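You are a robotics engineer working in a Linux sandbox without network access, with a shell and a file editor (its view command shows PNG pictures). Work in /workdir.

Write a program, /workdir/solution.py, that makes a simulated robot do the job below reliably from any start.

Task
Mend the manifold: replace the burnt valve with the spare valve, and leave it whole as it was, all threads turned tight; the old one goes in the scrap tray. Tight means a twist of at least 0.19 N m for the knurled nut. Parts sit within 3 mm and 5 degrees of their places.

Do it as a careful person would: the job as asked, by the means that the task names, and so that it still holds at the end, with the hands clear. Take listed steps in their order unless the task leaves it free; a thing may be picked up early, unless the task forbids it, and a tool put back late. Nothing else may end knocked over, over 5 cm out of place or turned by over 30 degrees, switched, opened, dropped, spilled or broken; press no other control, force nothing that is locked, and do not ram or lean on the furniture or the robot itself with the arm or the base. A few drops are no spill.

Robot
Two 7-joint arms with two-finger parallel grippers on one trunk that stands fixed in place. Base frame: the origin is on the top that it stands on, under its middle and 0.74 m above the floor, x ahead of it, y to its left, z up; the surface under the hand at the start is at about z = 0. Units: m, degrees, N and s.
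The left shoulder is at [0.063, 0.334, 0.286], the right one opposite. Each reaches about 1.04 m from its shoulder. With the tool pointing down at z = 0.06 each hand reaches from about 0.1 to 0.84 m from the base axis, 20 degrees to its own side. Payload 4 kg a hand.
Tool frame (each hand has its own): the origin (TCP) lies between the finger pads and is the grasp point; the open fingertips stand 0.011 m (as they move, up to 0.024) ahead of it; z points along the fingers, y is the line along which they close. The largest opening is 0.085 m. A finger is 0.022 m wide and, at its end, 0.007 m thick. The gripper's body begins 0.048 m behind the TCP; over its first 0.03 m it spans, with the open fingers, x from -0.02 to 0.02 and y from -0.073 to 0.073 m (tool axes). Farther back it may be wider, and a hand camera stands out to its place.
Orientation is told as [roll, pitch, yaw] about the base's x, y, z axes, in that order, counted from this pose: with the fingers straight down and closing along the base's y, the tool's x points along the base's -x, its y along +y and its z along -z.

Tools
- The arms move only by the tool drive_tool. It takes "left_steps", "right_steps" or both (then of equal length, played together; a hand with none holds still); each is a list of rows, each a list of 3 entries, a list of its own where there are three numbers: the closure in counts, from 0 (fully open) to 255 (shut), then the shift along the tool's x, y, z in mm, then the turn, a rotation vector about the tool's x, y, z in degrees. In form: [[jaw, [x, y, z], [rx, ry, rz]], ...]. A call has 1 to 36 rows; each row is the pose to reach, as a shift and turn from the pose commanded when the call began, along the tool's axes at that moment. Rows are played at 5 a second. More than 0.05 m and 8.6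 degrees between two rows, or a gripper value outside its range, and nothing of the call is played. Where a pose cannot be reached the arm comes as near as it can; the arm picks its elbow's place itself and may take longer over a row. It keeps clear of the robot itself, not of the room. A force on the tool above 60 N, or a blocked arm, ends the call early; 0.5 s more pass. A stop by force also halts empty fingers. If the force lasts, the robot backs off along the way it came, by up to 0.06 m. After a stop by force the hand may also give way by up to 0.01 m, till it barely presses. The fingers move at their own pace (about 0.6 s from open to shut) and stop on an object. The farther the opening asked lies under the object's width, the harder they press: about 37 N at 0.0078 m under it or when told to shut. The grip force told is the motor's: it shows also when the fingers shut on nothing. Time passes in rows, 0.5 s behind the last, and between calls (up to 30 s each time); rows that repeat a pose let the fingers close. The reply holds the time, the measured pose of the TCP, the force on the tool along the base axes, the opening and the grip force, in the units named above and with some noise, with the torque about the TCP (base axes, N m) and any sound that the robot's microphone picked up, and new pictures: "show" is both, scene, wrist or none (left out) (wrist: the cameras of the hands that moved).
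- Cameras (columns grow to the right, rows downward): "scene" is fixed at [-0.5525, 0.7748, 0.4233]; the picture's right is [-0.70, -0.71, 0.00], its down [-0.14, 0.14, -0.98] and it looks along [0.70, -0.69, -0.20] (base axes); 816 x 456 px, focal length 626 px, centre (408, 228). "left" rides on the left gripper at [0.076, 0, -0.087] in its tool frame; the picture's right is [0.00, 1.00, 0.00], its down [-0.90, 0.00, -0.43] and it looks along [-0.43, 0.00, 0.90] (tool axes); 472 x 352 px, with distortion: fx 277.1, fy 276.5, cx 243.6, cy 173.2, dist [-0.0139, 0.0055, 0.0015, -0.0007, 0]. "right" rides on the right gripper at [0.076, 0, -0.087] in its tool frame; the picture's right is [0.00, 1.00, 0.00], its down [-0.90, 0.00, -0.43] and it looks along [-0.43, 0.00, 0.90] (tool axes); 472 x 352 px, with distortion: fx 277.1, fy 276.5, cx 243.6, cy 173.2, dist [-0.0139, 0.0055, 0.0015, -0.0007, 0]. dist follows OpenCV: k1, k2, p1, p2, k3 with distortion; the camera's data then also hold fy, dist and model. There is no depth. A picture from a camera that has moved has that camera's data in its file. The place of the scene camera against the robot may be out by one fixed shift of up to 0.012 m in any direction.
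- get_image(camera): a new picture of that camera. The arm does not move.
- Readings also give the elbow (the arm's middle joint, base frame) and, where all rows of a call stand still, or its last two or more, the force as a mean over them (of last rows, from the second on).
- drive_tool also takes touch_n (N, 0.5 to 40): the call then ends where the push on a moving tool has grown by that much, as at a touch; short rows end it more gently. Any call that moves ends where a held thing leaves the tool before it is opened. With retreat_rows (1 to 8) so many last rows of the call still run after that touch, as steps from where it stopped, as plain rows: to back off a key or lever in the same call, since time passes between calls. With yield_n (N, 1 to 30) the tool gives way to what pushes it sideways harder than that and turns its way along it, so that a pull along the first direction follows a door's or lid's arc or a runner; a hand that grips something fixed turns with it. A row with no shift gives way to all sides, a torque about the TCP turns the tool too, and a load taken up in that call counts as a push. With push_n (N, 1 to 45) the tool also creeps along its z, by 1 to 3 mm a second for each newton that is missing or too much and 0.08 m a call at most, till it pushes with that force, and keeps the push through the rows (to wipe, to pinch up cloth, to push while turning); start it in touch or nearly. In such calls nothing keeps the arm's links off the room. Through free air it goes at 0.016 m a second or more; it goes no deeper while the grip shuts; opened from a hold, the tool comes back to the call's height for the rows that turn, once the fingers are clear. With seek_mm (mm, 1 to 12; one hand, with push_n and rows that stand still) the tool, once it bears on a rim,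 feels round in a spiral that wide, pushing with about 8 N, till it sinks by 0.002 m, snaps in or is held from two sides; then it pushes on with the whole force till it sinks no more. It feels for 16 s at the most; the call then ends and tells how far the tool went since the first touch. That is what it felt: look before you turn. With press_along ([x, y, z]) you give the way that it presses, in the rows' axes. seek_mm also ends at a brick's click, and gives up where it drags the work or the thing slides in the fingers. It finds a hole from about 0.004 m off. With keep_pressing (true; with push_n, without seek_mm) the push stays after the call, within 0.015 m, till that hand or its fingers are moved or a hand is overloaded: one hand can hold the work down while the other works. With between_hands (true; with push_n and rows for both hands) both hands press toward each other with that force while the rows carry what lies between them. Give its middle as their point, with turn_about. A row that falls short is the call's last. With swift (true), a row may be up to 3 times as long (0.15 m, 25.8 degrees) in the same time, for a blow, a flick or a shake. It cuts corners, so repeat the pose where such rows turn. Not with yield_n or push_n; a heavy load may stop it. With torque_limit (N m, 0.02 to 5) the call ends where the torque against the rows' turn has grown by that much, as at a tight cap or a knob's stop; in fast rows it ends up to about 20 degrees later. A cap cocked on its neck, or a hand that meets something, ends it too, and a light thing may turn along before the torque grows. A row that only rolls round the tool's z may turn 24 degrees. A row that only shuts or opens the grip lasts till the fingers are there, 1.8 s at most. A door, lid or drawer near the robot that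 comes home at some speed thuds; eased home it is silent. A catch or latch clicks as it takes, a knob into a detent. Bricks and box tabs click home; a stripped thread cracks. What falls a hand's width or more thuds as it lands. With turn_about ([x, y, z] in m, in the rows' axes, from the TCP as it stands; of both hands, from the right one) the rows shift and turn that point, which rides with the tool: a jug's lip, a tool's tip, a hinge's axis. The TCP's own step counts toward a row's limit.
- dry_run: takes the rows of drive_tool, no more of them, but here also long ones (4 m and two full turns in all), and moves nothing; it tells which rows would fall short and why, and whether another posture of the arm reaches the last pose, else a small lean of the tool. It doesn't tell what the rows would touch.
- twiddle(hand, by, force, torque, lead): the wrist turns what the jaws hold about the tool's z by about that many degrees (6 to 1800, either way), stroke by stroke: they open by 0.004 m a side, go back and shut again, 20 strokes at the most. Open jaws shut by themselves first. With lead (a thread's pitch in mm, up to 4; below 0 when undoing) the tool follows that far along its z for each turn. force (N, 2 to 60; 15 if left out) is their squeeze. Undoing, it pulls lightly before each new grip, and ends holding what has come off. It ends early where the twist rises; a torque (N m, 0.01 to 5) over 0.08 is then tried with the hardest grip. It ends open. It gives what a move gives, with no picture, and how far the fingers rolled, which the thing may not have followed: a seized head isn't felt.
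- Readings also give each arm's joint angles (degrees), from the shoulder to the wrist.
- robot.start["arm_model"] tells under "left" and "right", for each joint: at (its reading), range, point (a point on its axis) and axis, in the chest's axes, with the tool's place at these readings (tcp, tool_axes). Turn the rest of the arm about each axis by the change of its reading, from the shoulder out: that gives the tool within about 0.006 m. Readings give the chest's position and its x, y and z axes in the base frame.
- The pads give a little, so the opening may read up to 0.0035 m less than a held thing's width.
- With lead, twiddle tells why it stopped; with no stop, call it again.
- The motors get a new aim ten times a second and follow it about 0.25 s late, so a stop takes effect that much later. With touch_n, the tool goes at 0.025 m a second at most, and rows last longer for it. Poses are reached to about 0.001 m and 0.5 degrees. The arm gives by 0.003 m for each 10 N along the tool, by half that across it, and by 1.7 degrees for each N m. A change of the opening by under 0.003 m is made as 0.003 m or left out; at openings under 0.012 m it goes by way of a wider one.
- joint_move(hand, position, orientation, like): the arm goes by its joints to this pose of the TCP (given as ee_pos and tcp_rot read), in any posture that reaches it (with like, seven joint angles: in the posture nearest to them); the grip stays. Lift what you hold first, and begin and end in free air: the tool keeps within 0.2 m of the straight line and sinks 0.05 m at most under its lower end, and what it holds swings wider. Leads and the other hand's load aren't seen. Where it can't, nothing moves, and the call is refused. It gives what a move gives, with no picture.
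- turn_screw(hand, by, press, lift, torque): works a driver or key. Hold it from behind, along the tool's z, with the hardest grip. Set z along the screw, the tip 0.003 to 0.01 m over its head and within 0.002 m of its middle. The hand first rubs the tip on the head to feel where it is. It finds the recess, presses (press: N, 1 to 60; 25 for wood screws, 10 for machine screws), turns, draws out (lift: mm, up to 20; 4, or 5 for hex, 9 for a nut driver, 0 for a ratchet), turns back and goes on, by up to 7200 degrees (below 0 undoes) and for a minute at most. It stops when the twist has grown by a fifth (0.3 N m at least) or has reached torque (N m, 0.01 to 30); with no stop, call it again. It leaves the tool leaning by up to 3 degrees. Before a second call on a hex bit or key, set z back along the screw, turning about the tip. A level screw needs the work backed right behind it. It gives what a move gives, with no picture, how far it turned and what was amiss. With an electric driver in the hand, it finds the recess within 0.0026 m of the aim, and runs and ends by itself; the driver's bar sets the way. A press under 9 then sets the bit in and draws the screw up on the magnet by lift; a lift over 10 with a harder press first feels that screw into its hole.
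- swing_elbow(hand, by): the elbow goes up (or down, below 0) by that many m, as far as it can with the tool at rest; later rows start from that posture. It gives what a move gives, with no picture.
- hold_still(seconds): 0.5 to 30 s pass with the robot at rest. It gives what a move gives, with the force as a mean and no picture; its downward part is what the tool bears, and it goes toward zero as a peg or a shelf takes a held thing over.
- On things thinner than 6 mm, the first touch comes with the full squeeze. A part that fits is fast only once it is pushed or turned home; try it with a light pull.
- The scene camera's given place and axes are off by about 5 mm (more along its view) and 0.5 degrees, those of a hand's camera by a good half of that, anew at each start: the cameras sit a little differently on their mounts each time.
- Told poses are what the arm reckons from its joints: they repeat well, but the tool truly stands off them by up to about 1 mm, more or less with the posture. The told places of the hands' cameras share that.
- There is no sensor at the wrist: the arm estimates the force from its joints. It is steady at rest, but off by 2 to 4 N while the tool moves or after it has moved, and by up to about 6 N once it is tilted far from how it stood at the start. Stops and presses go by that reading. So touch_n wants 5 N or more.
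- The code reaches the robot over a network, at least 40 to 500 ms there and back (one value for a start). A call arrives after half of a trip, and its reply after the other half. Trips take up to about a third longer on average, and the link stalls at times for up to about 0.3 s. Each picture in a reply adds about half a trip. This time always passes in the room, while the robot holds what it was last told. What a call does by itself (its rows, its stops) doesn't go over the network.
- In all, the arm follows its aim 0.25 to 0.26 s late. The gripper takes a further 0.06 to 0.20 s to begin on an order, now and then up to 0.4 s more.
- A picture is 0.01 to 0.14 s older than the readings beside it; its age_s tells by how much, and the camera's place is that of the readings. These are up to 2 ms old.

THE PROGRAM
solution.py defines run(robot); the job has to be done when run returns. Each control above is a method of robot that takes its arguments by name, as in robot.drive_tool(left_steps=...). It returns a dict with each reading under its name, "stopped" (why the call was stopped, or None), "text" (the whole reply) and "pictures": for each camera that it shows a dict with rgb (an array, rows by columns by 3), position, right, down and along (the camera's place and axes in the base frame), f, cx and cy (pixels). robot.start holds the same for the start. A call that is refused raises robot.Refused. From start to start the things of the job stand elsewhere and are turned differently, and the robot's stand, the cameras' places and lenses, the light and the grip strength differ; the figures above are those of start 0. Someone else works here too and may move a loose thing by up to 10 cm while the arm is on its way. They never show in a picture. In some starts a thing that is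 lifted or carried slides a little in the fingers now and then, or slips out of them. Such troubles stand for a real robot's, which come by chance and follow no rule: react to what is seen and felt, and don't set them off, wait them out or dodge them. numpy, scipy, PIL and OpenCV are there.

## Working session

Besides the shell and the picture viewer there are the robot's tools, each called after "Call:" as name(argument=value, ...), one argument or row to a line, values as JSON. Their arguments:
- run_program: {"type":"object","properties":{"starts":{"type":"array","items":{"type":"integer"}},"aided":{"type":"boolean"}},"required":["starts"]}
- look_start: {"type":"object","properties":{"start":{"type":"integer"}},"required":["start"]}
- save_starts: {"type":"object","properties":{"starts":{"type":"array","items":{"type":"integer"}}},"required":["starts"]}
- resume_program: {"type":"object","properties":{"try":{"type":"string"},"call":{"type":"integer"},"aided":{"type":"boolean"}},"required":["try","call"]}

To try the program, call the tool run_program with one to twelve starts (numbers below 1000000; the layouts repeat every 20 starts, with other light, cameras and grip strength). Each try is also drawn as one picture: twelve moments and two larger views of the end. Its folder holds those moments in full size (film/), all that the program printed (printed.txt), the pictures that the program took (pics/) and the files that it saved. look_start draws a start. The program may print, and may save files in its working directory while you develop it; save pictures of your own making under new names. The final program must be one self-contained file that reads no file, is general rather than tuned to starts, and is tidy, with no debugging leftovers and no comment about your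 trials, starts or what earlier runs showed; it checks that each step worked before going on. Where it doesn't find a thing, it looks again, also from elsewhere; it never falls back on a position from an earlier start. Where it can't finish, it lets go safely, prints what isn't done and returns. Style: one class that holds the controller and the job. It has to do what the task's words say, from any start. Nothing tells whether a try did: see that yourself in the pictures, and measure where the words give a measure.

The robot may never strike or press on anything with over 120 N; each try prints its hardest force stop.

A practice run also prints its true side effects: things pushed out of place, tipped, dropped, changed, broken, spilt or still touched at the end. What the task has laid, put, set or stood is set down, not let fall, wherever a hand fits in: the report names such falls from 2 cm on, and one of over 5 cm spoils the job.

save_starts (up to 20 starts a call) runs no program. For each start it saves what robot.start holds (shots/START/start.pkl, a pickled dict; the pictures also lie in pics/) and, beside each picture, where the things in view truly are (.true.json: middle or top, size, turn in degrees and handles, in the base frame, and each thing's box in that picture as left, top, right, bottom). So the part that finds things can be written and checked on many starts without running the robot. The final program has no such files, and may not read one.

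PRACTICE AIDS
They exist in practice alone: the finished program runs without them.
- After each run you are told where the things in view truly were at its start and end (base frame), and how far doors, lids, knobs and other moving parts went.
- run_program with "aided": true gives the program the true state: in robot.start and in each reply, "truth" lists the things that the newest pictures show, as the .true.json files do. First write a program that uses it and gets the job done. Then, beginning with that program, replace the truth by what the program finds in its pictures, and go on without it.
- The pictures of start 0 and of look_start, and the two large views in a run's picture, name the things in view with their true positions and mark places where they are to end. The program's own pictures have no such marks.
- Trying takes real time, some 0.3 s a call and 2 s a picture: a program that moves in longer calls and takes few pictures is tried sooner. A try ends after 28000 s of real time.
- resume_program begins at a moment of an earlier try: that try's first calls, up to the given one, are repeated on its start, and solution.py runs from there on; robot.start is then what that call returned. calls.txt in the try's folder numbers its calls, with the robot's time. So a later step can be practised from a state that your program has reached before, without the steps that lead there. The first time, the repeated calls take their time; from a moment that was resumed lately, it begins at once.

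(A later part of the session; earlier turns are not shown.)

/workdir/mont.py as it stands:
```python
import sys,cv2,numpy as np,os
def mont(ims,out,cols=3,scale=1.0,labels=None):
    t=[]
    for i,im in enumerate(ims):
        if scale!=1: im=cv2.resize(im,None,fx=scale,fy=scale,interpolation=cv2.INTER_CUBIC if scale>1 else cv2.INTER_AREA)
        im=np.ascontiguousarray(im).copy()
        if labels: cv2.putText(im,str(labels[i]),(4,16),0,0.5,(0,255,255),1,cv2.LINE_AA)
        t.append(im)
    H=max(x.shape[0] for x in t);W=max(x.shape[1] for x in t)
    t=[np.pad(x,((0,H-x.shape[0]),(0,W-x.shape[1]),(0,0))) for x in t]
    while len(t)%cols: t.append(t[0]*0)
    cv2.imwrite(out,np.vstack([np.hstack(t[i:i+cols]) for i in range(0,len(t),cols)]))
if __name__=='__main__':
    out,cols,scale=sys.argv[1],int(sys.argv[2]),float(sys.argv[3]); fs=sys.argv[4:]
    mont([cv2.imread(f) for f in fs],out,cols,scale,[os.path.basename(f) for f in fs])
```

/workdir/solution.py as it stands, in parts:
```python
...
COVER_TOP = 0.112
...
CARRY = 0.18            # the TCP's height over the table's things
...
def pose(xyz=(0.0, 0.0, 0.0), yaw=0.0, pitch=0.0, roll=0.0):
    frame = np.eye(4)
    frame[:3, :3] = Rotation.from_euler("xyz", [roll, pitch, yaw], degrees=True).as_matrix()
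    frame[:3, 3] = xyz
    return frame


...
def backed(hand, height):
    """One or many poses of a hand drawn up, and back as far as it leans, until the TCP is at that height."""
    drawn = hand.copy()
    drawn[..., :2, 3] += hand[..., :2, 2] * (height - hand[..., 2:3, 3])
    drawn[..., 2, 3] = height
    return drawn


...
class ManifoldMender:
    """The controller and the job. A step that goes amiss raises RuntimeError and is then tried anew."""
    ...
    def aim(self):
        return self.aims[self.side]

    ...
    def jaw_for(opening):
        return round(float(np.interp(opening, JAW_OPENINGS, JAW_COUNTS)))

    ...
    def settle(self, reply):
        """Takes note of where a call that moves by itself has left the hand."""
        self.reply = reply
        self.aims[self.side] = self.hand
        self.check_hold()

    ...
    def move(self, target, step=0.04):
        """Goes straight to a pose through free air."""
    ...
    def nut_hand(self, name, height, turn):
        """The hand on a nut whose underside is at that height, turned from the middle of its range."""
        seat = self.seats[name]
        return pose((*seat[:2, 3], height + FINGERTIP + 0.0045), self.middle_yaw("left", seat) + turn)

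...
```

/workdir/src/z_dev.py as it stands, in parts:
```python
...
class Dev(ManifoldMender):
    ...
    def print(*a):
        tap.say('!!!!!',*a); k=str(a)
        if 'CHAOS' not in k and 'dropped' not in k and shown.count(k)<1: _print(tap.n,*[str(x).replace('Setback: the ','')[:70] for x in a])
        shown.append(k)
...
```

Call:
run_program(
  starts=[170,171,172,173,174,175,176,177,178,179],
)

```text
start 170: the program ran to its end; ended at 917 s after 338 calls; force stops 0; side effects: none; picture: runs/036_start170/film.png
truly, at the start (base frame, m): grey valve middle [0.24, -0.16, 0.037], turned -90.0 degrees; spare valve middle [0.304, -0.355, 0.009], turned 105.0 degrees; feed plate middle [0.24, -0.144, 0.07], turned -90.0 degrees; grey valve middle [0.24, -0.161, 0.087], turned -90.0 degrees; end cover middle [0.24, -0.15, 0.104], turned -90.0 degrees; knurled nut middle [0.24, -0.122, 0.12], turned -90.0 degrees; knurled nut middle [0.24, -0.178, 0.12], turned -90.0 degrees; burnt valve middle [0.24, -0.16, 0.053], turned -90.0 degrees; scrap tray top [0.27, 0.1, 0.004], turned -90.0 degrees; valve leaflet middle [0.602, -0.208, 0.133], turned -101.0 degrees; scrap tray middle [0.27, 0.1, 0.015], turned -90.0 degrees
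truly, at the end (base frame, m): grey valve middle [0.24, -0.161, 0.037], turned -90.0 degrees; spare valve middle [0.24, -0.16, 0.053], turned -90.0 degrees; feed plate middle [0.241, -0.145, 0.07], turned -90.0 degrees; grey valve middle [0.24, -0.161, 0.087], turned -90.0 degrees; end cover middle [0.241, -0.151, 0.104], turned -90.0 degrees; knurled nut middle [0.24, -0.122, 0.12], turned -121.0 degrees; knurled nut middle [0.24, -0.178, 0.12], turned 114.0 degrees; burnt valve middle [0.27, 0.099, 0.013], turned 90.0 degrees; scrap tray top [0.27, 0.1, 0.004], turned -90.0 degrees; scrap tray middle [0.27, 0.1, 0.015], turned -90.0 degrees; valve leaflet middle [0.602, -0.208, 0.133], turned -101.0 degrees
The manifold is mended.

start 171: the program ran to its end; ended at 860 s after 344 calls; force stops 0; side effects: none; picture: runs/036_start171/film.png
truly, at the start (base frame, m): grey valve middle [0.24, -0.111, 0.037], turned -90.0 degrees; spare valve middle [0.48, -0.254, 0.009], turned 158.0 degrees; feed plate middle [0.24, -0.094, 0.07], turned -90.0 degrees; grey valve middle [0.24, -0.111, 0.087], turned -90.0 degrees; end cover middle [0.24, -0.1, 0.104], turned -90.0 degrees; knurled nut middle [0.24, -0.072, 0.12], turned -90.0 degrees; knurled nut middle [0.24, -0.128, 0.12], turned -90.0 degrees; burnt valve middle [0.24, -0.111, 0.053], turned -90.0 degrees; scrap tray top [0.27, 0.15, 0.004], turned -90.0 degrees; valve leaflet middle [0.583, 0.039, 0.133], turned -86.0 degrees; scrap tray middle [0.27, 0.15, 0.015], turned -90.0 degrees
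truly, at the end (base frame, m): grey valve middle [0.24, -0.111, 0.037], turned -90.0 degrees; spare valve middle [0.239, -0.111, 0.053], turned -90.0 degrees; feed plate middle [0.241, -0.094, 0.07], turned -90.0 degrees; grey valve middle [0.24, -0.11, 0.087], turned -90.0 degrees; end cover middle [0.24, -0.1, 0.104], turned -90.0 degrees; knurled nut middle [0.24, -0.072, 0.12], turned -117.0 degrees; knurled nut middle [0.24, -0.128, 0.12], turned -123.0 degrees; burnt valve middle [0.271, 0.149, 0.013], turned -90.0 degrees; scrap tray top [0.27, 0.15, 0.004], turned -90.0 degrees; scrap tray middle [0.27, 0.15, 0.015], turned -90.0 degrees; valve leaflet middle [0.583, 0.039, 0.133], turned -86.0 degrees
The manifold is mended.

start 172: the program ran to its end; ended at 852 s after 354 calls; force stops 0; side effects: none; picture: runs/036_start172/film.png
truly, at the start (base frame, m): grey valve middle [0.24, -0.161, 0.037], turned -90.0 degrees; spare valve middle [0.253, -0.308, 0.009], turned 42.0 degrees; feed plate middle [0.24, -0.144, 0.07], turned -90.0 degrees; grey valve middle [0.24, -0.161, 0.087], turned -90.0 degrees; end cover middle [0.24, -0.15, 0.104], turned -90.0 degrees; knurled nut middle [0.24, -0.122, 0.12], turned -90.0 degrees; knurled nut middle [0.24, -0.178, 0.12], turned -90.0 degrees; burnt valve middle [0.24, -0.161, 0.053], turned -90.0 degrees; scrap tray top [0.27, 0.1, 0.004], turned -90.0 degrees; valve leaflet middle [0.573, 0.03, 0.133], turned -88.0 degrees; scrap tray middle [0.27, 0.1, 0.015], turned -90.0 degrees
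truly, at the end (base frame, m): grey valve middle [0.24, -0.161, 0.037], turned -90.0 degrees; spare valve middle [0.24, -0.161, 0.053], turned -90.0 degrees; feed plate middle [0.24, -0.145, 0.07], turned -90.0 degrees; grey valve middle [0.24, -0.161, 0.087], turned -90.0 degrees; end cover middle [0.24, -0.151, 0.104], turned -90.0 degrees; knurled nut middle [0.24, -0.122, 0.12], turned -118.0 degrees; knurled nut middle [0.24, -0.178, 0.12], turned 120.0 degrees; burnt valve middle [0.27, 0.099, 0.013], turned -90.0 degrees; scrap tray top [0.27, 0.1, 0.004], turned -90.0 degrees; scrap tray middle [0.27, 0.1, 0.015], turned -90.0 degrees; valve leaflet middle [0.573, 0.03, 0.133], turned -88.0 degrees
Setback: the grey valve slipped out of the fingers.
Setback: the second nut slipped out of the fingers.
The manifold is mended.

start 173: the program ran to its end; ended at 1161 s after 460 calls; force stops 0; side effects: none; picture: runs/036_start173/film.png
truly, at the start (base frame, m): grey valve middle [0.24, -0.061, 0.037], turned -90.0 degrees; spare valve middle [0.092, -0.169, 0.009], turned 18.0 degrees; feed plate middle [0.24, -0.044, 0.07], turned -90.0 degrees; grey valve middle [0.24, -0.061, 0.087], turned -90.0 degrees; end cover middle [0.24, -0.05, 0.104], turned -90.0 degrees; knurled nut middle [0.24, -0.022, 0.12], turned -90.0 degrees; knurled nut middle [0.24, -0.078, 0.12], turned -90.0 degrees; burnt valve middle [0.24, -0.061, 0.053], turned -90.0 degrees; scrap tray top [0.27, 0.2, 0.004], turned -90.0 degrees; valve leaflet middle [0.549, 0.056, 0.133], turned -91.0 degrees; scrap tray middle [0.27, 0.2, 0.015], turned -90.0 degrees
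truly, at the end (base frame, m): grey valve middle [0.24, -0.061, 0.037], turned -90.0 degrees; spare valve middle [0.24, -0.061, 0.053], turned -90.0 degrees; feed plate middle [0.24, -0.045, 0.07], turned -90.0 degrees; grey valve middle [0.239, -0.061, 0.087], turned -90.0 degrees; end cover middle [0.24, -0.051, 0.104], turned -90.0 degrees; knurled nut middle [0.24, -0.022, 0.12], turned 86.0 degrees; knurled nut middle [0.24, -0.078, 0.12], turned -119.0 degrees; burnt valve middle [0.269, 0.199, 0.013], turned -90.0 degrees; scrap tray top [0.27, 0.2, 0.004], turned -90.0 degrees; valve leaflet middle [0.549, 0.056, 0.133], turned -91.0 degrees; scrap tray middle [0.27, 0.2, 0.015], turned -90.0 degrees
Setback: the end cover slipped out of the fingers.
Setback: the first nut slipped out of the fingers.
The manifold is mended.

start 174: the program ran to its end; ended at 892 s after 376 calls; force stops 0; side effects: none; picture: runs/036_start174/film.png
truly, at the start (base frame, m): grey valve middle [0.24, -0.161, 0.037], turned -90.0 degrees; spare valve middle [0.205, -0.295, 0.009], turned -149.0 degrees; feed plate middle [0.24, -0.144, 0.07], turned -90.0 degrees; grey valve middle [0.24, -0.161, 0.087], turned -90.0 degrees; end cover middle [0.24, -0.15, 0.104], turned -90.0 degrees; knurled nut middle [0.24, -0.122, 0.12], turned -90.0 degrees; knurled nut middle [0.24, -0.178, 0.12], turned -90.0 degrees; burnt valve middle [0.24, -0.161, 0.053], turned -90.0 degrees; scrap tray top [0.27, 0.1, 0.004], turned -90.0 degrees; valve leaflet middle [0.6, -0.012, 0.133], turned -105.0 degrees; scrap tray middle [0.27, 0.1, 0.015], turned -90.0 degrees
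truly, at the end (base frame, m): grey valve middle [0.24, -0.161, 0.037], turned -90.0 degrees; spare valve middle [0.24, -0.161, 0.053], turned -90.0 degrees; feed plate middle [0.24, -0.145, 0.07], turned -90.0 degrees; grey valve middle [0.24, -0.16, 0.087], turned -90.0 degrees; end cover middle [0.24, -0.151, 0.104], turned -90.0 degrees; knurled nut middle [0.24, -0.122, 0.12], turned 103.0 degrees; knurled nut middle [0.24, -0.178, 0.12], turned 146.0 degrees; burnt valve middle [0.272, 0.098, 0.013], turned 90.0 degrees; scrap tray top [0.27, 0.1, 0.004], turned -90.0 degrees; scrap tray middle [0.27, 0.1, 0.015], turned -90.0 degrees; valve leaflet middle [0.6, -0.012, 0.133], turned -105.0 degrees
Setback: the spare valve slipped out of the fingers.
Setback: the first nut slipped out of the fingers.
The manifold is mended.

start 175: the program ran to its end; ended at 893 s after 332 calls; force stops 0; side effects: none; picture: runs/036_start175/film.png
truly, at the start (base frame, m): grey valve middle [0.19, -0.161, 0.037], turned -90.0 degrees; spare valve middle [0.306, -0.323, 0.009], turned -135.0 degrees; feed plate middle [0.19, -0.144, 0.07], turned -90.0 degrees; grey valve middle [0.19, -0.161, 0.087], turned -90.0 degrees; end cover middle [0.19, -0.15, 0.104], turned -90.0 degrees; knurled nut middle [0.19, -0.122, 0.12], turned -90.0 degrees; knurled nut middle [0.19, -0.178, 0.12], turned -90.0 degrees; burnt valve middle [0.19, -0.161, 0.053], turned -90.0 degrees; scrap tray top [0.22, 0.1, 0.004], turned -90.0 degrees; valve leaflet middle [0.562, -0.159, 0.133], turned -86.0 degrees
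truly, at the end (base frame, m): grey valve middle [0.19, -0.161, 0.037], turned -90.0 degrees; spare valve middle [0.19, -0.16, 0.053], turned -90.0 degrees; feed plate middle [0.19, -0.145, 0.07], turned -90.0 degrees; grey valve middle [0.19, -0.161, 0.087], turned -90.0 degrees; end cover middle [0.19, -0.151, 0.104], turned -90.0 degrees; knurled nut middle [0.19, -0.122, 0.12], turned 114.0 degrees; knurled nut middle [0.19, -0.178, 0.12], turned 109.0 degrees; burnt valve middle [0.22, 0.099, 0.013], turned -90.0 degrees; scrap tray top [0.22, 0.1, 0.004], turned -90.0 degrees; scrap tray middle [0.22, 0.1, 0.015], turned -90.0 degrees; valve leaflet middle [0.562, -0.159, 0.133], turned -86.0 degrees
The manifold is mended.

start 176: the program ran to its end; ended at 945 s after 352 calls; force stops 0; side effects: none; picture: runs/036_start176/film.png
truly, at the start (base frame, m): grey valve middle [0.24, -0.061, 0.037], turned -90.0 degrees; spare valve middle [0.163, -0.295, 0.009], turned -70.0 degrees; feed plate middle [0.24, -0.044, 0.07], turned -90.0 degrees; grey valve middle [0.24, -0.061, 0.087], turned -90.0 degrees; end cover middle [0.24, -0.05, 0.104], turned -90.0 degrees; knurled nut middle [0.24, -0.022, 0.12], turned -90.0 degrees; knurled nut middle [0.24, -0.078, 0.12], turned -90.0 degrees; burnt valve middle [0.24, -0.061, 0.053], turned -90.0 degrees; scrap tray top [0.27, 0.2, 0.004], turned -90.0 degrees; scrap tray middle [0.27, 0.2, 0.015], turned -90.0 degrees; valve leaflet middle [0.625, -0.102, 0.133], turned -81.0 degrees
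truly, at the end (base frame, m): grey valve middle [0.24, -0.061, 0.037], turned -90.0 degrees; spare valve middle [0.24, -0.061, 0.053], turned -90.0 degrees; feed plate middle [0.24, -0.045, 0.07], turned -90.0 degrees; grey valve middle [0.24, -0.061, 0.087], turned -90.0 degrees; end cover middle [0.24, -0.051, 0.104], turned -90.0 degrees; knurled nut middle [0.24, -0.022, 0.12], turned -113.0 degrees; knurled nut middle [0.24, -0.078, 0.12], turned -124.0 degrees; burnt valve middle [0.268, 0.203, 0.013], turned 90.0 degrees; scrap tray top [0.27, 0.2, 0.004], turned -90.0 degrees; scrap tray middle [0.27, 0.2, 0.015], turned -90.0 degrees; valve leaflet middle [0.625, -0.102, 0.133], turned -81.0 degrees
The manifold is mended.

start 177: the program ran to its end; ended at 830 s after 335 calls; force stops 0; side effects: none; picture: runs/036_start177/film.png
truly, at the start (base frame, m): grey valve middle [0.24, 0.039, 0.037], turned -90.0 degrees; spare valve middle [0.156, -0.162, 0.009], turned -15.0 degrees; feed plate middle [0.24, 0.056, 0.07], turned -90.0 degrees; grey valve middle [0.24, 0.039, 0.087], turned -90.0 degrees; end cover middle [0.24, 0.05, 0.104], turned -90.0 degrees; knurled nut middle [0.24, 0.078, 0.12], turned -90.0 degrees; knurled nut middle [0.24, 0.022, 0.12], turned -90.0 degrees; burnt valve middle [0.24, 0.039, 0.053], turned -90.0 degrees; scrap tray top [0.27, 0.3, 0.004], turned -90.0 degrees; valve leaflet middle [0.589, 0.149, 0.133], turned -103.0 degrees; scrap tray middle [0.27, 0.3, 0.015], turned -90.0 degrees
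truly, at the end (base frame, m): grey valve middle [0.24, 0.039, 0.037], turned -90.0 degrees; spare valve middle [0.241, 0.039, 0.053], turned -90.0 degrees; feed plate middle [0.24, 0.056, 0.07], turned -90.0 degrees; grey valve middle [0.241, 0.039, 0.087], turned -90.0 degrees; end cover middle [0.24, 0.05, 0.104], turned -90.0 degrees; knurled nut middle [0.24, 0.078, 0.12], turned 104.0 degrees; knurled nut middle [0.24, 0.022, 0.12], turned 107.0 degrees; burnt valve middle [0.28, 0.288, 0.013], turned 90.0 degrees; scrap tray top [0.27, 0.3, 0.004], turned -90.0 degrees; scrap tray middle [0.27, 0.3, 0.015], turned -90.0 degrees; valve leaflet middle [0.589, 0.149, 0.133], turned -103.0 degrees
The manifold is mended.

start 178: the program ran to its end; ended at 1011 s after 353 calls; force stops 0; side effects: none; picture: runs/036_start178/film.png
truly, at the start (base frame, m): grey valve middle [0.24, -0.161, 0.037], turned -90.0 degrees; spare valve middle [0.289, -0.272, 0.009], turned -121.0 degrees; feed plate middle [0.24, -0.144, 0.07], turned -90.0 degrees; grey valve middle [0.24, -0.161, 0.087], turned -90.0 degrees; end cover middle [0.24, -0.15, 0.104], turned -90.0 degrees; knurled nut middle [0.24, -0.122, 0.12], turned -90.0 degrees; knurled nut middle [0.24, -0.178, 0.12], turned -90.0 degrees; burnt valve middle [0.24, -0.161, 0.053], turned -90.0 degrees; scrap tray top [0.27, 0.1, 0.004], turned -90.0 degrees; valve leaflet middle [0.547, -0.038, 0.133], turned -100.0 degrees; scrap tray middle [0.27, 0.1, 0.015], turned -90.0 degrees
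truly, at the end (base frame, m): grey valve middle [0.24, -0.161, 0.037], turned -89.0 degrees; spare valve middle [0.24, -0.161, 0.053], turned -90.0 degrees; feed plate middle [0.241, -0.144, 0.07], turned -90.0 degrees; grey valve middle [0.24, -0.16, 0.087], turned -90.0 degrees; end cover middle [0.24, -0.15, 0.104], turned -90.0 degrees; knurled nut middle [0.24, -0.122, 0.12], turned -57.0 degrees; knurled nut middle [0.24, -0.178, 0.12], turned 113.0 degrees; burnt valve middle [0.269, 0.1, 0.013], turned -90.0 degrees; scrap tray top [0.27, 0.1, 0.004], turned -90.0 degrees; valve leaflet middle [0.547, -0.038, 0.133], turned -100.0 degrees; scrap tray middle [0.27, 0.1, 0.015], turned -90.0 degrees
Setback: the grey valve slipped out of the fingers.
The manifold is mended.

start 179: the program ran to its end; ended at 822 s after 316 calls; force stops 0; side effects: none; picture: runs/036_start179/film.png
truly, at the start (base frame, m): grey valve middle [0.24, -0.161, 0.037], turned -90.0 degrees; spare valve middle [0.211, -0.301, 0.009], turned -19.0 degrees; feed plate middle [0.24, -0.144, 0.07], turned -90.0 degrees; grey valve middle [0.24, -0.161, 0.087], turned -90.0 degrees; end cover middle [0.24, -0.15, 0.104], turned -90.0 degrees; knurled nut middle [0.24, -0.122, 0.12], turned -90.0 degrees; knurled nut middle [0.24, -0.178, 0.12], turned -90.0 degrees; burnt valve middle [0.24, -0.161, 0.053], turned -90.0 degrees; scrap tray top [0.27, 0.1, 0.004], turned -90.0 degrees; valve leaflet middle [0.538, -0.219, 0.133], turned -97.0 degrees; scrap tray middle [0.27, 0.1, 0.015], turned -90.0 degrees
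truly, at the end (base frame, m): grey valve middle [0.24, -0.161, 0.037], turned -90.0 degrees; spare valve middle [0.24, -0.161, 0.053], turned -90.0 degrees; feed plate middle [0.24, -0.145, 0.07], turned -90.0 degrees; grey valve middle [0.24, -0.161, 0.087], turned -90.0 degrees; end cover middle [0.239, -0.151, 0.104], turned -90.0 degrees; knurled nut middle [0.24, -0.122, 0.12], turned -118.0 degrees; knurled nut middle [0.24, -0.178, 0.12], turned 113.0 degrees; burnt valve middle [0.27, 0.099, 0.013], turned 90.0 degrees; scrap tray top [0.27, 0.1, 0.004], turned -90.0 degrees; valve leaflet middle [0.538, -0.219, 0.133], turned -97.0 degrees; scrap tray middle [0.27, 0.1, 0.015], turned -90.0 degrees
The manifold is mended.
```

```bash
cd /workdir && ls runs/036_start178 && cat runs/036_start178/printed.txt && grep -n twiddle runs/036_start178/calls.txt | cut -c1-400; echo; sed -n '/def tighten/,/^    def [a-z_]*(/p' solution.py | head -80; grep -n "    def " solution.py | cut -c1-110 | tail -70
```

```text
calls.txt
film
film.png
pics
printed.txt
solution.py
Setback: the grey valve slipped out of the fingers.
The manifold is mended.
311:311 829.1 s twiddle
313:313 843.0 s twiddle
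346:346 989.5 s twiddle
348:348 1003.9 s twiddle

    def tighten(self, name):
        """Turns a nut home until it has borne the twist in two grips, and sees that it is down."""
        self.places[name] = self.seats[name]
        torque, borne = TIGHT, 0
        for _ in range(7):
            self.move(self.nut_hand(name, COVER_TOP + 0.001, 0), 0.02)
            self.settle(self.robot.twiddle(hand="left", by=540, force=20, torque=torque, lead=THREAD_PITCH * 1000))
            self.jaws["left"] = self.jaw_for(0.039)
            if "rose to the torque" in (self.reply["stopped"] or ""):
                borne += 1
            else:
                torque = max(TIGHT_ENOUGH, torque - 0.03)
            wrist_roll = self.reply["left_joint angles"][6]
            if abs(wrist_roll) > 60:
                self.turn_back(wrist_roll)
            if borne == 2:
                return self.confirm_seated(name)
        raise RuntimeError(f"the {name} does not come tight")

    # ------------------------------------------------------------------ plates

    def enter_rods(self, seat, floor, force):
635:    def colour_match(self, view, name, frame):
648:    def surround(corners):
654:    def scan(self, view, name, turn, places):
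682:    def refine(self, view, name, frame, slack, axes=np.eye(4)):
689:    def look(self):
699:    def solids(self, *ignored):
706:    def without_others(self, view, name):
719:    def guesses(self, view, name, near):
736:    def locate(self, view, name, near=None):
761:    def post_views(self):
777:    def survey(self):
793:    def claim_ground(self, name):
800:    def measure_manifold(self):
827:    def on_rods(self, name):
832:    def see_on_rods(self, name):
849:    def perches(self, name):
859:    def search(self, name):
879:    def level_camera(self, view, name):
887:    def still_there(self, name):
900:    def measure_grip(self):
916:    def relief(self, *ignored):
928:    def obstacles(self, *ignored):
936:    def cell_of(self, points):
940:    def clearance(self, frames, points, obstacles):
947:    def room_to_come(self, hands, points, obstacles):
952:    def hand_points(self, opening, held=None):
965:    def outline(self, name, margin):
971:    def in_range(self, side, hands):
977:    def first_reachable(self, hands, later=None):
995:    def plain_hold(self):
999:    def holds(self, name):
1014:        def hold(lean, shift, turn, along=0.0, height=height):
1028:    def plan_grasp(self, name):
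1042:    def ways_out(self, name, obstacles):
1054:    def plan_drag(self, name):
1072:    def best_rest(self):
1079:    def plan_spot(self):
1113:    def width_of(name, frame=np.eye(4)):
1119:    def in_tray(self, name):
1124:    def drag_clear(self, name):
1145:    def make_room(self, name):
1156:    def pick_up(self, name):
1189:    def fetch(self, name):
1206:    def hand_over(self):
1229:    def part_hands(self, holder, name, grip):
1240:    def set_down(self, spot, lean=np.eye(4)):
1262:    def park(self):
1270:    def clear_away(self, name):
1277:    def settled(self, name):
1288:    def nut_hand(self, name, height, turn):
1293:    def stroke(self, angle, release=True):
1305:    def comes_along(self):
1314:    def turn_back(self, angle):
1318:    def unscrew(self, name):
1340:    def screw_on(self, name):
1354:    def start_thread(self, name):
1369:    def tighten(self, name):
1390:    def enter_rods(self, seat, floor, force):
1410:    def confirm_seated(self, name):
1416:    def lift_off(self, name):
1430:    def take_off(self, name):
1436:    def put_on(self, name):
1454:    def sight_tray(self):
1470:    def scrap(self, name):
1503:    def make_ready(self, name):
1511:    def make_safe(self):
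1521:    def attempt(self, action, name):
1537:    def run(self):
1552:    def let_down(self):
1558:    def withdraw(self):
```

View /workdir/runs/036_start178/film.png

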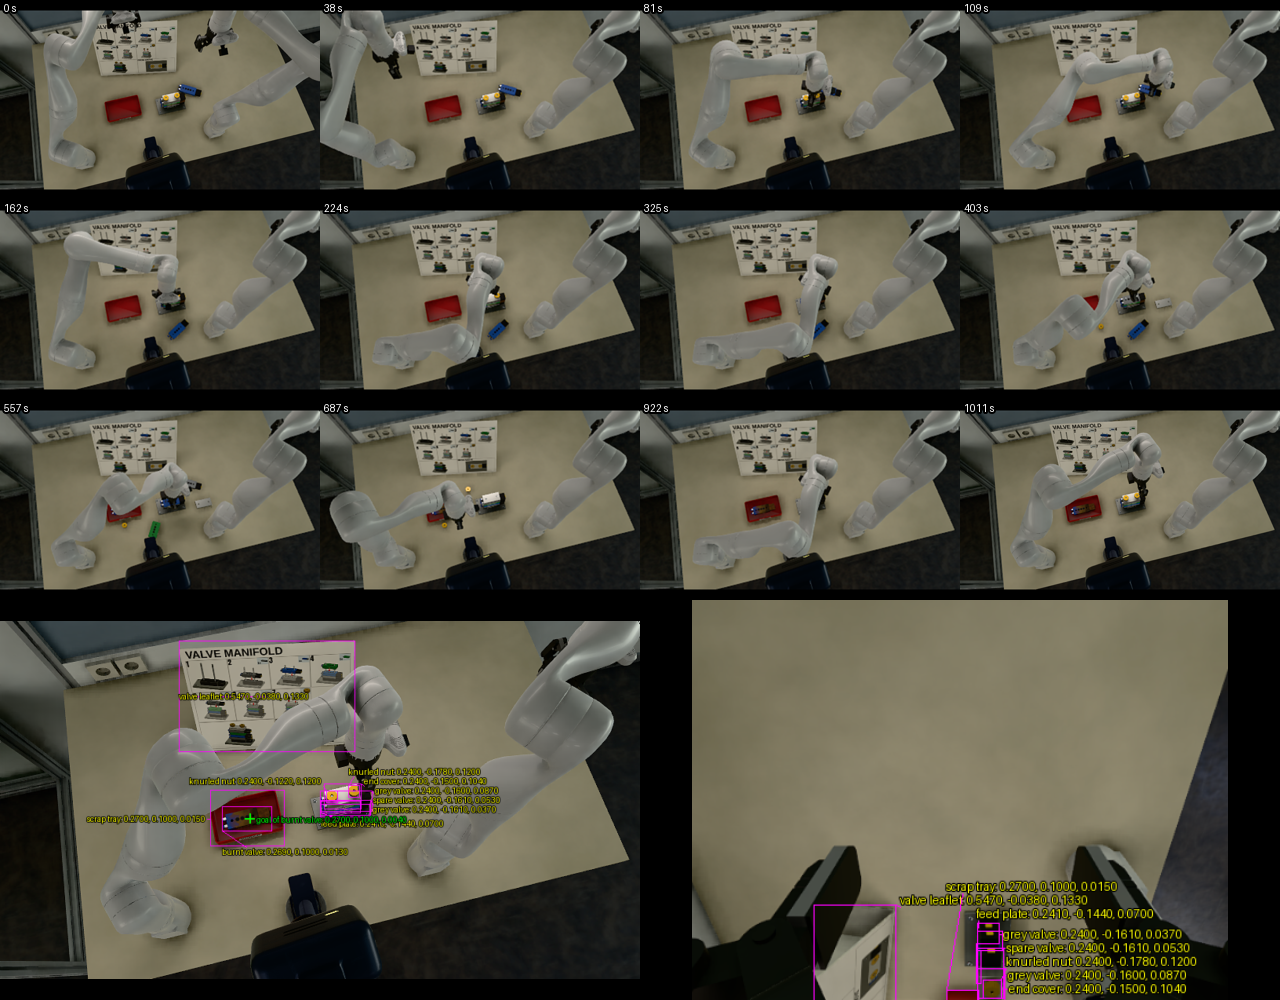

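```bash
cd /workdir && ls; cat build.sh; cat src/z_dev.py | head -60; sed -n 1286,1368p solution.py; tail -12 runs/036_start178/calls.txt; tail -5 runs/036_start174/calls.txt; tail -5 runs/036_start173/calls.txt; grep -n -E "^(TIGHT|COVER_TOP|THREAD|NUT)" solution.py
```

```text
a1.py
a2.py
a3.py
a4.py
a5.py
a6.py
a7.py
aid.py
b1.py
b10.py
b11.py
b12.py
b13.py
b14.py
b15.py
b16.py
b2.py
b3.py
b4.py
b5.py
b6.py
b7.py
b8.py
b9.py
base.py
build.sh
c2.py
colstat.py
crop.py
e1.py
e2.py
e3.py
e4.py
e5.py
ed.py
ev.sh
final.py
geo.py
lg.py
mont.py
mv.py
old
p1.py
p2.py
p3.py
p4.py
p5.py
pics
rp.py
rs.sh
runs
shots
sl.sh
solution.py
src
st.py
start0
states
t1.py
t2.py
t3.py
t4.py
t5.py
tj.py
tv.py
tw.py
v
x1.py
x2.py
x3.py
x4.py
x5.py
x6.py
x7.py
x8.py
x9.py
#!/bin/bash
cd /workdir; cat src/a_head.py src/b_motion.py src/c_vision.py src/d_find.py src/e_job.py > final.py
if [ "$1" = final ]; then cp final.py solution.py; else cat final.py src/z_dev.py $2 > solution.py; fi
python3 -c "import solution"


# ---- development harness
import pickle, time, traceback, functools
class Tap:
    def __init__(s, robot):
        s.r=robot; s.start=robot.start; s.Refused=robot.Refused; s.n=0; s.f=open('log.txt','w'); s.truth=robot.start.get('truth'); s.t=0
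        s.log=[('start',None,s.strip(robot.start))]
    def strip(s,r):
        r=dict(r); r['pictures']={k:{a:b for a,b in p.items() if a!='rgb'} for k,p in (r.get('pictures') or {}).items()}; return r
    def say(s,*a): s.f.write(' '.join(map(str,a))+'\n')
    def __getattr__(s,name):
        def call(**k):
            s.n+=1
            try: r=getattr(s.r,name)(**k)
            except s.Refused as e:
                s.log.append((name,k,str(e))); s.say(s.n,name,'REFUSED',e); raise
            s.log.append((name,k,s.strip(r)))
            if r.get('pictures'): s.truth=r.get('truth')
            h=k.get('hand') or ('left' if 'left_steps' in k else 'right')
            opt={a:b for a,b in k.items() if 'steps' not in a and a not in('hand','position','orientation','like')}
            if name=='dry_run': s.say(s.n,'dry',h,r['text'][:200].replace('\n',' '))
            else:
                s.t=r['time_s']
                ex={a:v for a,v in r.items() if not a.startswith(('left','right','chest','truth','pictures','text','stopped','time_s','stops so'))}
                s.say(s.n,name[:5],h[0],len(k.get(h+'_steps',[])),r['time_s'],r[h+'_ee_pos'],r[h+'_tcp_rot'],'F',r[h+'_contact_force'],'o',r[h+'_opening'],'q',[round(q) for q in r[h+'_joint angles']],opt or '',(r['stopped'] or '')[:110],ex or '')
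            return r
        return call
def fmt(T): return '%s y%.1f t%.1f'%(np.round(T[:3,3]*1000,1).tolist(),heading(T),tilt(T))
class Dev(ManifoldMender):
    def true(s,name,T):
        n='knurled nut' if name in NUTS else name
        c=[t for t in (s.robot.truth or []) if t['name']==n and 'centre' in t]
        if not c: return ''
        off={'end cover':0,'feed plate':0.006,'knurled nut':0,'scrap tray':0}.get(n,-0.0105)
        mine=placed(T,np.array([off,0,0.0085 if n!='scrap tray' else 0.015]))
        t=min(c,key=lambda t:norm(t['centre']-mine))
        return 'ERR %s dyaw %.1f ttilt %s'%(np.round((mine-t['centre'])*1000,1).tolist(),0 if name in NUTS else wrapped(heading(T)-t['yaw']-180),t['tilt'])
    def locate(s,view,name,*a,**k):
        o=super().locate(view,name,*a,**k)
        s.robot.say('   LOC',name,*( [fmt(o.frame),'e%.2f c%.2f'%(o.edges,o.colours),s.true(name,o.frame)] if o else ['none'])); return o
    def refine(s,*a):
        o=super().refine(*a); s.fits=getattr(s,'fits',[])+[o]; return o
    def best(s):
        o=max(s.fits,key=lambda o:o.edges); return 'n%d e%.2f c%.2f'%(len(s.fits),o.edges,o.colours)
    def measure_grip(s):
        s.fits=[]
        try: return super().measure_grip()
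        finally:
            if s.fits: s.robot.say('   GRIP',s.held,fmt(s.grip),s.best(),s.true(s.held,s.hand@s.grip))
    def see_on_rods(s,name):
        s.fits=[]; o=super().see_on_rods(name)
        s.robot.say('   RODS',name,'none' if o is None else fmt(inv(s.seats[name])@o),s.best(),'' if o is None else s.true(name,o)); return o
    def measure_manifold(s):
        super().measure_manifold(); s.robot.say('   MANIFOLD',fmt(s.places['foot']),np.round(s.mounts['left'][:3,3]*1000,1),np.round(turn_of(s.mounts['left']),2))
    def plan_grasp(s,name):
        o=super().plan_grasp(name); s.robot.say('   GRASP',name,s.side,'none' if o is None else fmt(o)); return o
    def plan_drag(s,name):
        o=super().plan_drag(name); s.robot.say('   DRAG',name,s.side,*(['none'] if o[0] is None else [fmt(o[0]),o[1].round(3)])); return o
    def plan_spot(s,*a):
    # ------------------------------------------------------------------ nuts

    def nut_hand(self, name, height, turn):
        """The hand on a nut whose underside is at that height, turned from the middle of its range."""
        seat = self.seats[name]
        return pose((*seat[:2, 3], height + FINGERTIP + 0.0045), self.middle_yaw("left", seat) + turn)

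    def stroke(self, angle, release=True):
        """Shuts on a nut and turns it clockwise by the angle; with release, opens and turns back."""
        start, count = self.aim, int(np.ceil(abs(angle) / 24))
        sink = THREAD_PITCH * angle / 360
        shares = np.arange(count + 1) / count
        frames = [start @ pose((0, 0, -sink * share), -angle * share) for share in shares]
        jaws = [255] * len(frames)
        if release:
            frames += [frames[-1]] + [start @ pose((0, 0, -sink), -angle * share) for share in shares[::-1]]
            jaws += [255] + [self.jaw_for(0.037)] * len(shares)
        self.drive(frames, jaws)

    def comes_along(self):
        """Pulls lightly on the gripped nut; tells whether it came along, and goes back if it did not."""
        start, height = self.aim, self.hand[2, 3]
        self.drive(self.path(start, raised(start, 0.0045), 0.002))
        if self.hand[2, 3] > height + 0.0025:
            return True
        self.drive(self.path(self.aim, start, 0.003))
        return False

    def turn_back(self, angle):
        self.open_to(0.037)
        self.drive([self.aim @ pose(yaw=turn) for turn in np.linspace(0, angle, 1 + int(np.ceil(abs(angle) / 24)))[1:]])

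    def unscrew(self, name):
        if not self.on_rods(name):
            return self.clear_away(name)
        height = min(self.places[name][2, 3], THREAD_START)
        self.jaws["left"] = self.jaw_for(0.038)
        start = self.nut_hand(name, height, -STROKE / 2)
        self.travel(backed(start, CARRY))
        self.move(start, 0.02)
        for _ in range(int((THREAD_START - height) / THREAD_PITCH * 360 / STROKE - 0.5)):
            self.stroke(-STROKE)
        for _ in range(6):
            self.stroke(-STROKE, release=False)
            self.places[name] = raised(self.seats[name], self.hand[2, 3] - start[2, 3] + height - COVER_TOP)
            self.close_on(name, self.width_of(name))
            if self.comes_along():
                self.rise()
                self.measure_grip()
                self.park()
                return
            self.turn_back(-STROKE)
        raise RuntimeError(f"the {name} does not come off")

    def screw_on(self, name):
        if not self.on_rods(name):
            self.fetch(name)
            self.start_thread(name)
        height = self.places[name][2, 3]
        self.jaws["left"] = self.jaw_for(0.038)
        start = self.nut_hand(name, height, STROKE / 2)
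        if self.aim[2, 3] > CARRY - 0.01:
            self.travel(backed(start, CARRY))
        self.move(start, 0.02)
        for _ in range(int((height - COVER_TOP - 0.0006) / THREAD_PITCH * 360 / STROKE)):
            self.stroke(STROKE)
        self.tighten(name)

    def start_thread(self, name):
        """Sets the held nut on its rod and gives it a first turn; lets go only once the thread holds it."""
        seat = self.seats[name]
        for _ in range(3):
            yaw = self.middle_yaw("left", seat) + STROKE / 2 + heading(self.grip)
            self.enter_rods(pose(seat[:3, 3], yaw), THREAD_START, 7)
            axis, start = pose(seat[:3, 3]), self.aim
            self.drive([axis @ pose((0, 0, -THREAD_PITCH * turn / 360), -turn) @ inv(axis) @ start
                        for turn in np.arange(8, STROKE + 1, 8)])
            if not self.comes_along():
                self.open_to(0.038)
                self.places[name] = raised(seat, THREAD_START - COVER_TOP - THREAD_PITCH * STROKE / 360)
                return
        raise RuntimeError(f"the {name} does not take the thread")

342 938.8 s drive_tool
343 947.6 s drive_tool
344 956.2 s drive_tool
345 960.2 s drive_tool
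346 989.5 s twiddle
347 991.4 s drive_tool
348 1003.9 s twiddle
349 1005.2 s drive_tool
350 1006.5 s drive_tool
351 1007.6 s drive_tool
352 1009.5 s drive_tool
353 1011.0 s drive_tool
372 887.5 s drive_tool
373 888.5 s drive_tool
374 889.3 s drive_tool
375 890.6 s drive_tool
376 891.9 s drive_tool
456 1155.3 s drive_tool
457 1156.5 s drive_tool
458 1157.5 s drive_tool
459 1159.0 s drive_tool
460 1160.4 s drive_tool
37:COVER_TOP = 0.112
42:NUTS = {"first nut": ROD_OFFSET, "second nut": -ROD_OFFSET}
43:THREAD_PITCH = 0.001
44:THREAD_START = 0.118    # where a nut's underside rests on the rod before it is turned
45:TIGHT = 0.35            # N m, with a good margin over the twist asked for
46:TIGHT_ENOUGH = 0.26     # N m, for fingers that slip on the knurl before that
181:NUT = [disc(0, 0.0134, 0.0066, 0.0169, BRASS), disc(0, 0.007, 0, 0.0066, BRASS, contrast=0.3),
```

```bash
cd /workdir && for f in x*.py; do echo "== $f $(wc -l < $f)"; grep -l -i torque $f; done 2>/dev/null | head -30; grep -l -i "torque" *.py; sed -n '/    def __init__(self, robot/,/    def settle/p' solution.py | head -60; sed -n '/    def drive(/,/    def open_to/p' solution.py | head -130; sed -n 1535,1564p solution.py
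```

```text
== x1.py 25
== x2.py 23
== x3.py 9
== x4.py 24
x4.py
== x5.py 11
== x6.py 24
== x7.py 34
== x8.py 25
== x9.py 24
aid.py
base.py
e2.py
final.py
p3.py
solution.py
x4.py
    def __init__(self, robot):
        self.robot = robot
        self.reply = robot.start
        self.side = "left"
        self.aims = {side: self.pose_in(robot.start, side) for side in SHOULDERS}
        self.jaws = {side: 0 for side in SHOULDERS}
        self.mounts = {side: np.eye(4) for side in SHOULDERS}   # each camera's error of place
        self.tints = {}                                         # the table's colour in each camera
        self.models = {name: self.build_model(prisms) for name, prisms in SHAPES.items()}
        self.cells = np.stack(np.meshgrid(GRID_X, GRID_Y, [0.0], indexing="ij"), axis=-1)[:, :, 0]
        self.ground = np.zeros(self.cells.shape[:2], bool)      # the cells seen to be table
        self.places = {}                                        # where each thing was last seen or put
        self.seats = {}                                         # where each part belongs on the manifold
        self.fallen = set()                                     # parts that may lie any way up
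        self.lost = set()                                       # parts that a search has missed
        self.parked = {name: [] for name in SHAPES}             # where each part has been set down so far
        self.fumbles = 0                                        # grasps that have failed in a row
        self.held = None
        self.grip = None                                        # the held part's pose in the hand's frame
        self.flip = 0                                           # the hand's heading against the manifold's

    # ------------------------------------------------------------------ moving an arm

    @staticmethod
    def pose_in(reply, side):
        roll, pitch, yaw = reply[side + "_tcp_rot"]
        return pose(reply[side + "_ee_pos"], yaw, pitch, roll)

    @property
    def hand(self):
        return self.pose_in(self.reply, self.side)

    @property
    def aim(self):
        return self.aims[self.side]

    @property
    def opening(self):
        return self.reply[self.side + "_opening"]

    @staticmethod
    def jaw_for(opening):
        return round(float(np.interp(opening, JAW_OPENINGS, JAW_COUNTS)))

    @staticmethod
    def middle_yaw(side, hand):
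        """The hand's heading at which the last joint is in the middle of its range."""
        outward = hand[..., :3, 3] + WRIST * hand[..., :3, 2] - SHOULDERS[side]
        return 180 + np.degrees(np.arctan2(outward[..., 1], outward[..., 0]))

    def path(self, start, end, step=0.04, turn=8.0):
        """Poses along a straight way, on which the hand turns through its range and never across its stop."""
        middles = [self.middle_yaw(self.side, frame) for frame in (start, end)]
        yaws = np.array([middle + wrapped(heading(frame) - middle) for middle, frame in zip(middles, (start, end))])
        leans = np.array([turn_of(pose(yaw=-yaw) @ frame) for yaw, frame in zip(yaws, (start, end))])
        places = np.array([start[:3, 3], end[:3, 3]])
        angle = abs(yaws[1] - yaws[0]) + norm(leans[1] - leans[0])
        count = int(np.ceil(max(norm(places[1] - places[0]) / step, angle / turn, 1)))
        mixes = [np.array([1 - share, share]) for share in np.arange(1, count + 1) / count]
        return [pose(mix @ places, mix @ yaws) @ twist(np.r_[0, 0, 0, mix @ leans]) for mix in mixes]
    def drive(self, frames, jaws=None, **options):
        """Plays poses in one call and keeps track of the pose commanded; tells whether a touch ended it."""
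        start, end = self.aim, frames[-1].copy()
        rows = self.rows(frames, jaws)
        self.reply = self.robot.drive_tool(**{self.side + "_steps": rows}, **options)
        self.jaws[self.side] = rows[-1][0]
        stop = self.reply["stopped"] or ""
        touched = "row's line" in stop
        if touched:
            way = end[:3, 3] - start[:3, 3]
            end[:3, 3] = start[:3, 3] + way * ((self.hand - start)[:3, 3] @ way) / (way @ way + 1e-12)
        self.aims[self.side] = self.hand if (stop and not touched) or "push_n" in options else end
        self.check_hold()
        if stop and not options.keys() & {"touch_n", "push_n"}:
            raise RuntimeError("the arm was stopped: " + stop)
        return bool(stop)

    def settle(self, reply):
        """Takes note of where a call that moves by itself has left the hand."""
        self.reply = reply
        self.aims[self.side] = self.hand
        self.check_hold()

    def check_hold(self):
        if self.held and (self.opening < 0.011 or "left the tool" in (self.reply["stopped"] or "")):
            name, self.held = self.held, None
            self.places[name] = self.hand @ self.grip
            self.fallen.add(name)
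            raise RuntimeError(f"the {name} slipped out of the fingers")

    def move(self, target, step=0.04):
        """Goes straight to a pose through free air."""
        for _ in range(3):
            frames = self.path(self.aim, target, step)
            for first in range(0, len(frames), 30):
                self.drive(frames[first:first + 30])
            distance, angle = apart(self.hand, target)
            if distance < 0.0017 and angle < 1:
                return
            self.aims[self.side] = self.hand
        if distance > 0.004 or angle > 2:
            raise RuntimeError("the hand did not get where it was sent")

    def feel_to(self, target, force, step=0.004):
        """Goes straight towards a pose until something is touched; tells whether anything was."""
        return self.drive(self.path(self.aim, target, step)[:36], touch_n=force)

    def open_to(self, opening):
        return False

    def run(self):
        above = STACK[:STACK.index(SCRAP):-1]
        steps = [("unfolding the arms", self.unfold_arms, None), ("finding the things", self.survey, None),
                 ("laying the spare valve ready", self.make_ready, SPARE)]
        steps += [(f"unscrewing the {name}", self.unscrew, name) for name in NUTS]
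        steps += [(f"taking off the {name}", self.take_off, name) for name in above]
        steps += [("scrapping the burnt valve", self.scrap, SCRAP)]
        steps += [(f"fitting the {name}", self.put_on, name) for name in (SPARE, *above[::-1])]
        steps += [(f"screwing on the {name}", self.screw_on, name) for name in NUTS]
        while steps and self.attempt(*steps[0][1:]):
            steps.pop(0)
        if not self.attempt(self.withdraw, None) and self.held:
            self.let_down()
        print("Not done: " + ", ".join(step[0] for step in steps) + "." if steps else "The manifold is mended.")

    def let_down(self):
        """Lowers the held part onto whatever is beneath it, lets go and draws the hand back."""
        self.feel_to(raised(self.aim, FINGERTIP - self.aim[2, 3]), 8, 0.012)
        self.open_to(self.opening + 0.012)
        self.drive(self.path(self.aim, backed(self.aim, HIGH)))

    def withdraw(self):
        self.make_safe()
        self.move(backed(self.aim, max(self.aim[2, 3], 0.26)))


def run(robot):
    ManifoldMender(robot).run()
```

```bash
cd /workdir && cat x1.py | head -60; echo ------; cat tw.py | head -40; ls runs | tail -30
```

```text
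def xrun(s):
    for a in (s.unfold_arms,s.survey,s.measure_manifold): s.attempt(a,None)
    n='spare valve'
    s.attempt(s.make_ready,n)
    def flip(n):
        h=s.holds
        s.holds=lambda n:[(a,g[2:6]) for a,g in h(n)[:1]]
        s.pick_up(n); del s.holds
        s.hand_over(); s.measure_grip(); s.park()
    def right(n): s.fetch(n); s.park()
    s.attempt(flip,n)
    s.attempt(right,n)
    n='first nut'
    s.attempt(s.unscrew,n)
    def over(n):
        s.fetch(n)
        s.travel(pose((0.25,-0.3,CARRY),150,20)); s.drive([s.aim],[100]); s.drive([s.aim],[255])
    for k in range(2):
        try: over(n)
        except RuntimeError as e: print(e)
        s.make_safe(); s.search(n)
        s.attempt(right,n)
    s.withdraw()
Dev.run=xrun
------
import pickle,time,sys,os
from mont import mont
exec(open('final.py').read())
from PIL import Image
class Fake:
    Refused=Exception
    def __init__(s,start): s.start=start
def load(run):
    L=pickle.load(open(f'runs/{run}/calls.pkl','rb'))
    v=ManifoldMender(Fake(L[0][2])); out=[]; k=0
    txt=open(f'runs/{run}/log.txt').read().split('\n')
    after={};cur=0
    for l in txt:
        if l[:1].isdigit(): cur=int(l.split()[0])
        else: after.setdefault(cur,[]).append(l.strip())
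    files=sorted((f for f in os.listdir(f'runs/{run}/pics') if f.endswith('png') and not f.startswith('000') and 'scene' not in f),key=lambda f:int(f.split('_')[0]))
    for i,(n,a,r) in enumerate(L):
        if i==0 or isinstance(r,str) or not r.get('pictures'): continue
        for side in [q for q in r['pictures'] if q!='scene']:
            if k>=len(files): break
            f=files[k]; f=f.split('_')[0]+'_'+side+'.png'; k+=1
            r['pictures'][side]['rgb']=np.array(Image.open(f'runs/{run}/pics/{f}').convert('RGB'))
            w=v.make_view(side,r); w.truth=r.get('truth'); w.i=i; w.tags=after.get(i,[]); w.reply=r; w.file=f; out.append(w)
    return v,out
def tpose(t):
    n=t['name']; off={'end cover':0,'feed plate':0.006,'knurled nut':0,'scrap tray':0}.get(n,-0.0105)
    return pose(t['centre'],t['yaw']+180)@pose((-off,0,-t['size'][2]/2))
PAL=np.uint8([[150,190,210],[160,160,160],[20,20,20],[255,80,0],[0,200,0],[20,70,120],[0,220,255],[0,0,255],[255,0,255],[255,255,255]])
def bright(w): return (255*(w.lens['rgb'][...,::-1]/255.)**0.7).astype(np.uint8)
def draw(v,w,name,T,z=4,pad=12):
    m=v.match_edges(w,v.models[name],T,2); px=v.project(w,placed(T,m.points))
    lo=np.maximum(px.min(0)-pad,0).astype(int); hi=(px.max(0)+pad).astype(int)
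    im=bright(w)[lo[1]:hi[1],lo[0]:hi[0]]
    im=cv2.resize(im,None,fx=z,fy=z,interpolation=cv2.INTER_CUBIC)
    for p,t,wt in zip(px,m.targets,m.weights):
        q=lambda a:tuple(np.round((a-lo+0.5)*z-0.5).astype(int).tolist())
        if wt>0.2: cv2.line(im,q(p),q(t),(0,255,0),1)
        cv2.circle(im,q(p),1,(0,0,255),-1)
    return im
def grid(ims,cols,name):
032_start59
033_start45
034_start41
034_start44
034_start45
034_start50
034_start52
034_start54
034_start56
034_start58
035_start160
035_start161
035_start162
035_start163
035_start164
035_start165
035_start166
035_start167
035_start168
035_start169
036_start170
036_start171
036_start172
036_start173
036_start174
036_start175
036_start176
036_start177
036_start178
036_start179
```

```bash
cd /workdir && cat x4.py; sed -n '/^def pose/,/^def twist/p' solution.py | head -40; sed -n '/    def rows(/,/    def drive/p' solution.py; grep -n -E "^(FINGERTIP|CARRY|ROD_OFFSET|STROKE|HIGH)" solution.py; sed -n '/    def travel(/,/^    def [a-z_]*(/p' solution.py | head -50
```

```text
def run(robot):
    d=ManifoldMender(robot)
    d.unfold_arms(); d.survey(); d.measure_manifold(); d.use('left')
    name='second nut'
    d.jaws['left']=d.jaw_for(0.038)
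    home=d.nut_hand(name,COVER_TOP+0.001,0)
    d.travel(backed(home,CARRY)); d.move(home,0.02)
    def yaw():
        r=robot.get_image(camera='left')
        c=[t for t in r['truth'] if t['name']=='knurled nut']
        return min(c,key=lambda t:norm(np.array(t['centre'])-home[:3,3]))['yaw']
    def loosen():
        d.move(d.nut_hand(name,COVER_TOP+0.001,-STROKE/2),0.02)
        d.stroke(-STROKE)
        return yaw()
    def tw(f,q):
        d.move(home,0.02)
        d.settle(robot.twiddle(hand='left',by=540,force=f,torque=q,lead=1.0)); d.jaws['left']=d.jaw_for(0.039)
        s=d.reply['stopped'] or 'None'
        return '[f%d q%.2f r%d s%d %s -> %d]'%(f,q,d.reply['fingers rolled'],d.reply['strokes'],'ok' if 'rose to' in s else s[-22:],yaw())
    for seq in ([(20,.35)]*3,[(20,.35)]*3,[(40,.35)]*3,[(40,.35)]*3,[(10,.35)]*2,[(20,.1),(20,.19),(20,.26),(20,.35),(20,.5),(20,.8)],[(20,.19),(20,.19),(20,.5)]):
        print('loose',loosen(),' '.join(tw(*s) for s in seq))
    d.rise()
def pose(xyz=(0.0, 0.0, 0.0), yaw=0.0, pitch=0.0, roll=0.0):
    frame = np.eye(4)
    frame[:3, :3] = Rotation.from_euler("xyz", [roll, pitch, yaw], degrees=True).as_matrix()
    frame[:3, 3] = xyz
    return frame


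def twist(vector):
    def rows(self, frames, jaws=None):
        rows, turn = [], np.zeros(3)
        for frame, jaw in zip(frames, jaws or [self.jaws[self.side]] * len(frames)):
            change = inv(self.aim) @ frame
            previous, turn = turn, turn_of(change)
            if norm(turn - previous) > 180:
                turn = turn * (1 - 360 / norm(turn))
            rows.append([jaw, (TOOL_AXES @ change[:3, 3] * 1000).tolist(), (TOOL_AXES @ turn).tolist()])
        return rows

    def drive(self, frames, jaws=None, **options):
33:ROD_OFFSET = 0.028
52:FINGERTIP = 0.0225      # from the TCP to the tips of the fingers while they hold a part
54:CARRY = 0.18            # the TCP's height over the table's things
55:HIGH = 0.36             # and over anything tall
56:STROKE = 240            # how far the hand turns a nut before it takes a new grip
    def travel(self, target):
        self.rise()
        for station in self.route(target, self.obstacles(self.held)):
            self.move(station)
        if tilt(target) > 20:
            self.raise_elbow()

    def raise_elbow(self):
```

```bash
cd /workdir && cat > x10.py <<'EOF'

def run(robot):
    d=ManifoldMender(robot); d.flip=0
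    def nuts():
        for cam in ('left','scene'):
            r=robot.get_image(camera=cam)
            c=[t for t in r['truth'] if t['name']=='knurled nut']
            if len(c)==2: break
        return c
    c=nuts()
    for t in c: print({k:v for k,v in t.items() if k in('centre','yaw','tilt')})
    for t in c:
        xy=np.array(t['centre'][:2])
        def yaw():
            k=[u for u in robot.get_image(camera='left')['truth'] if u['name']=='knurled nut']
            u=min(k,key=lambda u:norm(np.array(u['centre'][:2])-xy)); return u['yaw']
        d.seats['n']=pose((*xy,COVER_TOP))
        d.jaws['left']=d.jaw_for(0.038)
        home=d.nut_hand('n',COVER_TOP+0.001,0)
        d.move(backed(d.aim,max(d.aim[2,3],CARRY))); d.move(backed(home,CARRY)); d.move(home,0.02)
        y0=yaw(); out=[]
        for q in (0.1,0.19,0.26,0.35,0.5):
            d.move(home,0.02)
            d.settle(robot.twiddle(hand='left',by=540,force=20,torque=q,lead=1.0)); d.jaws['left']=d.jaw_for(0.039)
            s=d.reply['stopped'] or 'None'
            out.append('[q%.2f rolled %d %s -> %d]'%(q,d.reply['fingers rolled'],'ok' if 'rose to' in s else s[-30:],yaw()))
        print('nut',xy,'was',y0,*out)
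        d.move(backed(d.aim,CARRY))
EOF
cat old/final035.py x10.py > solution.py && python3 -c "import solution"
```

```text
(no output)
```

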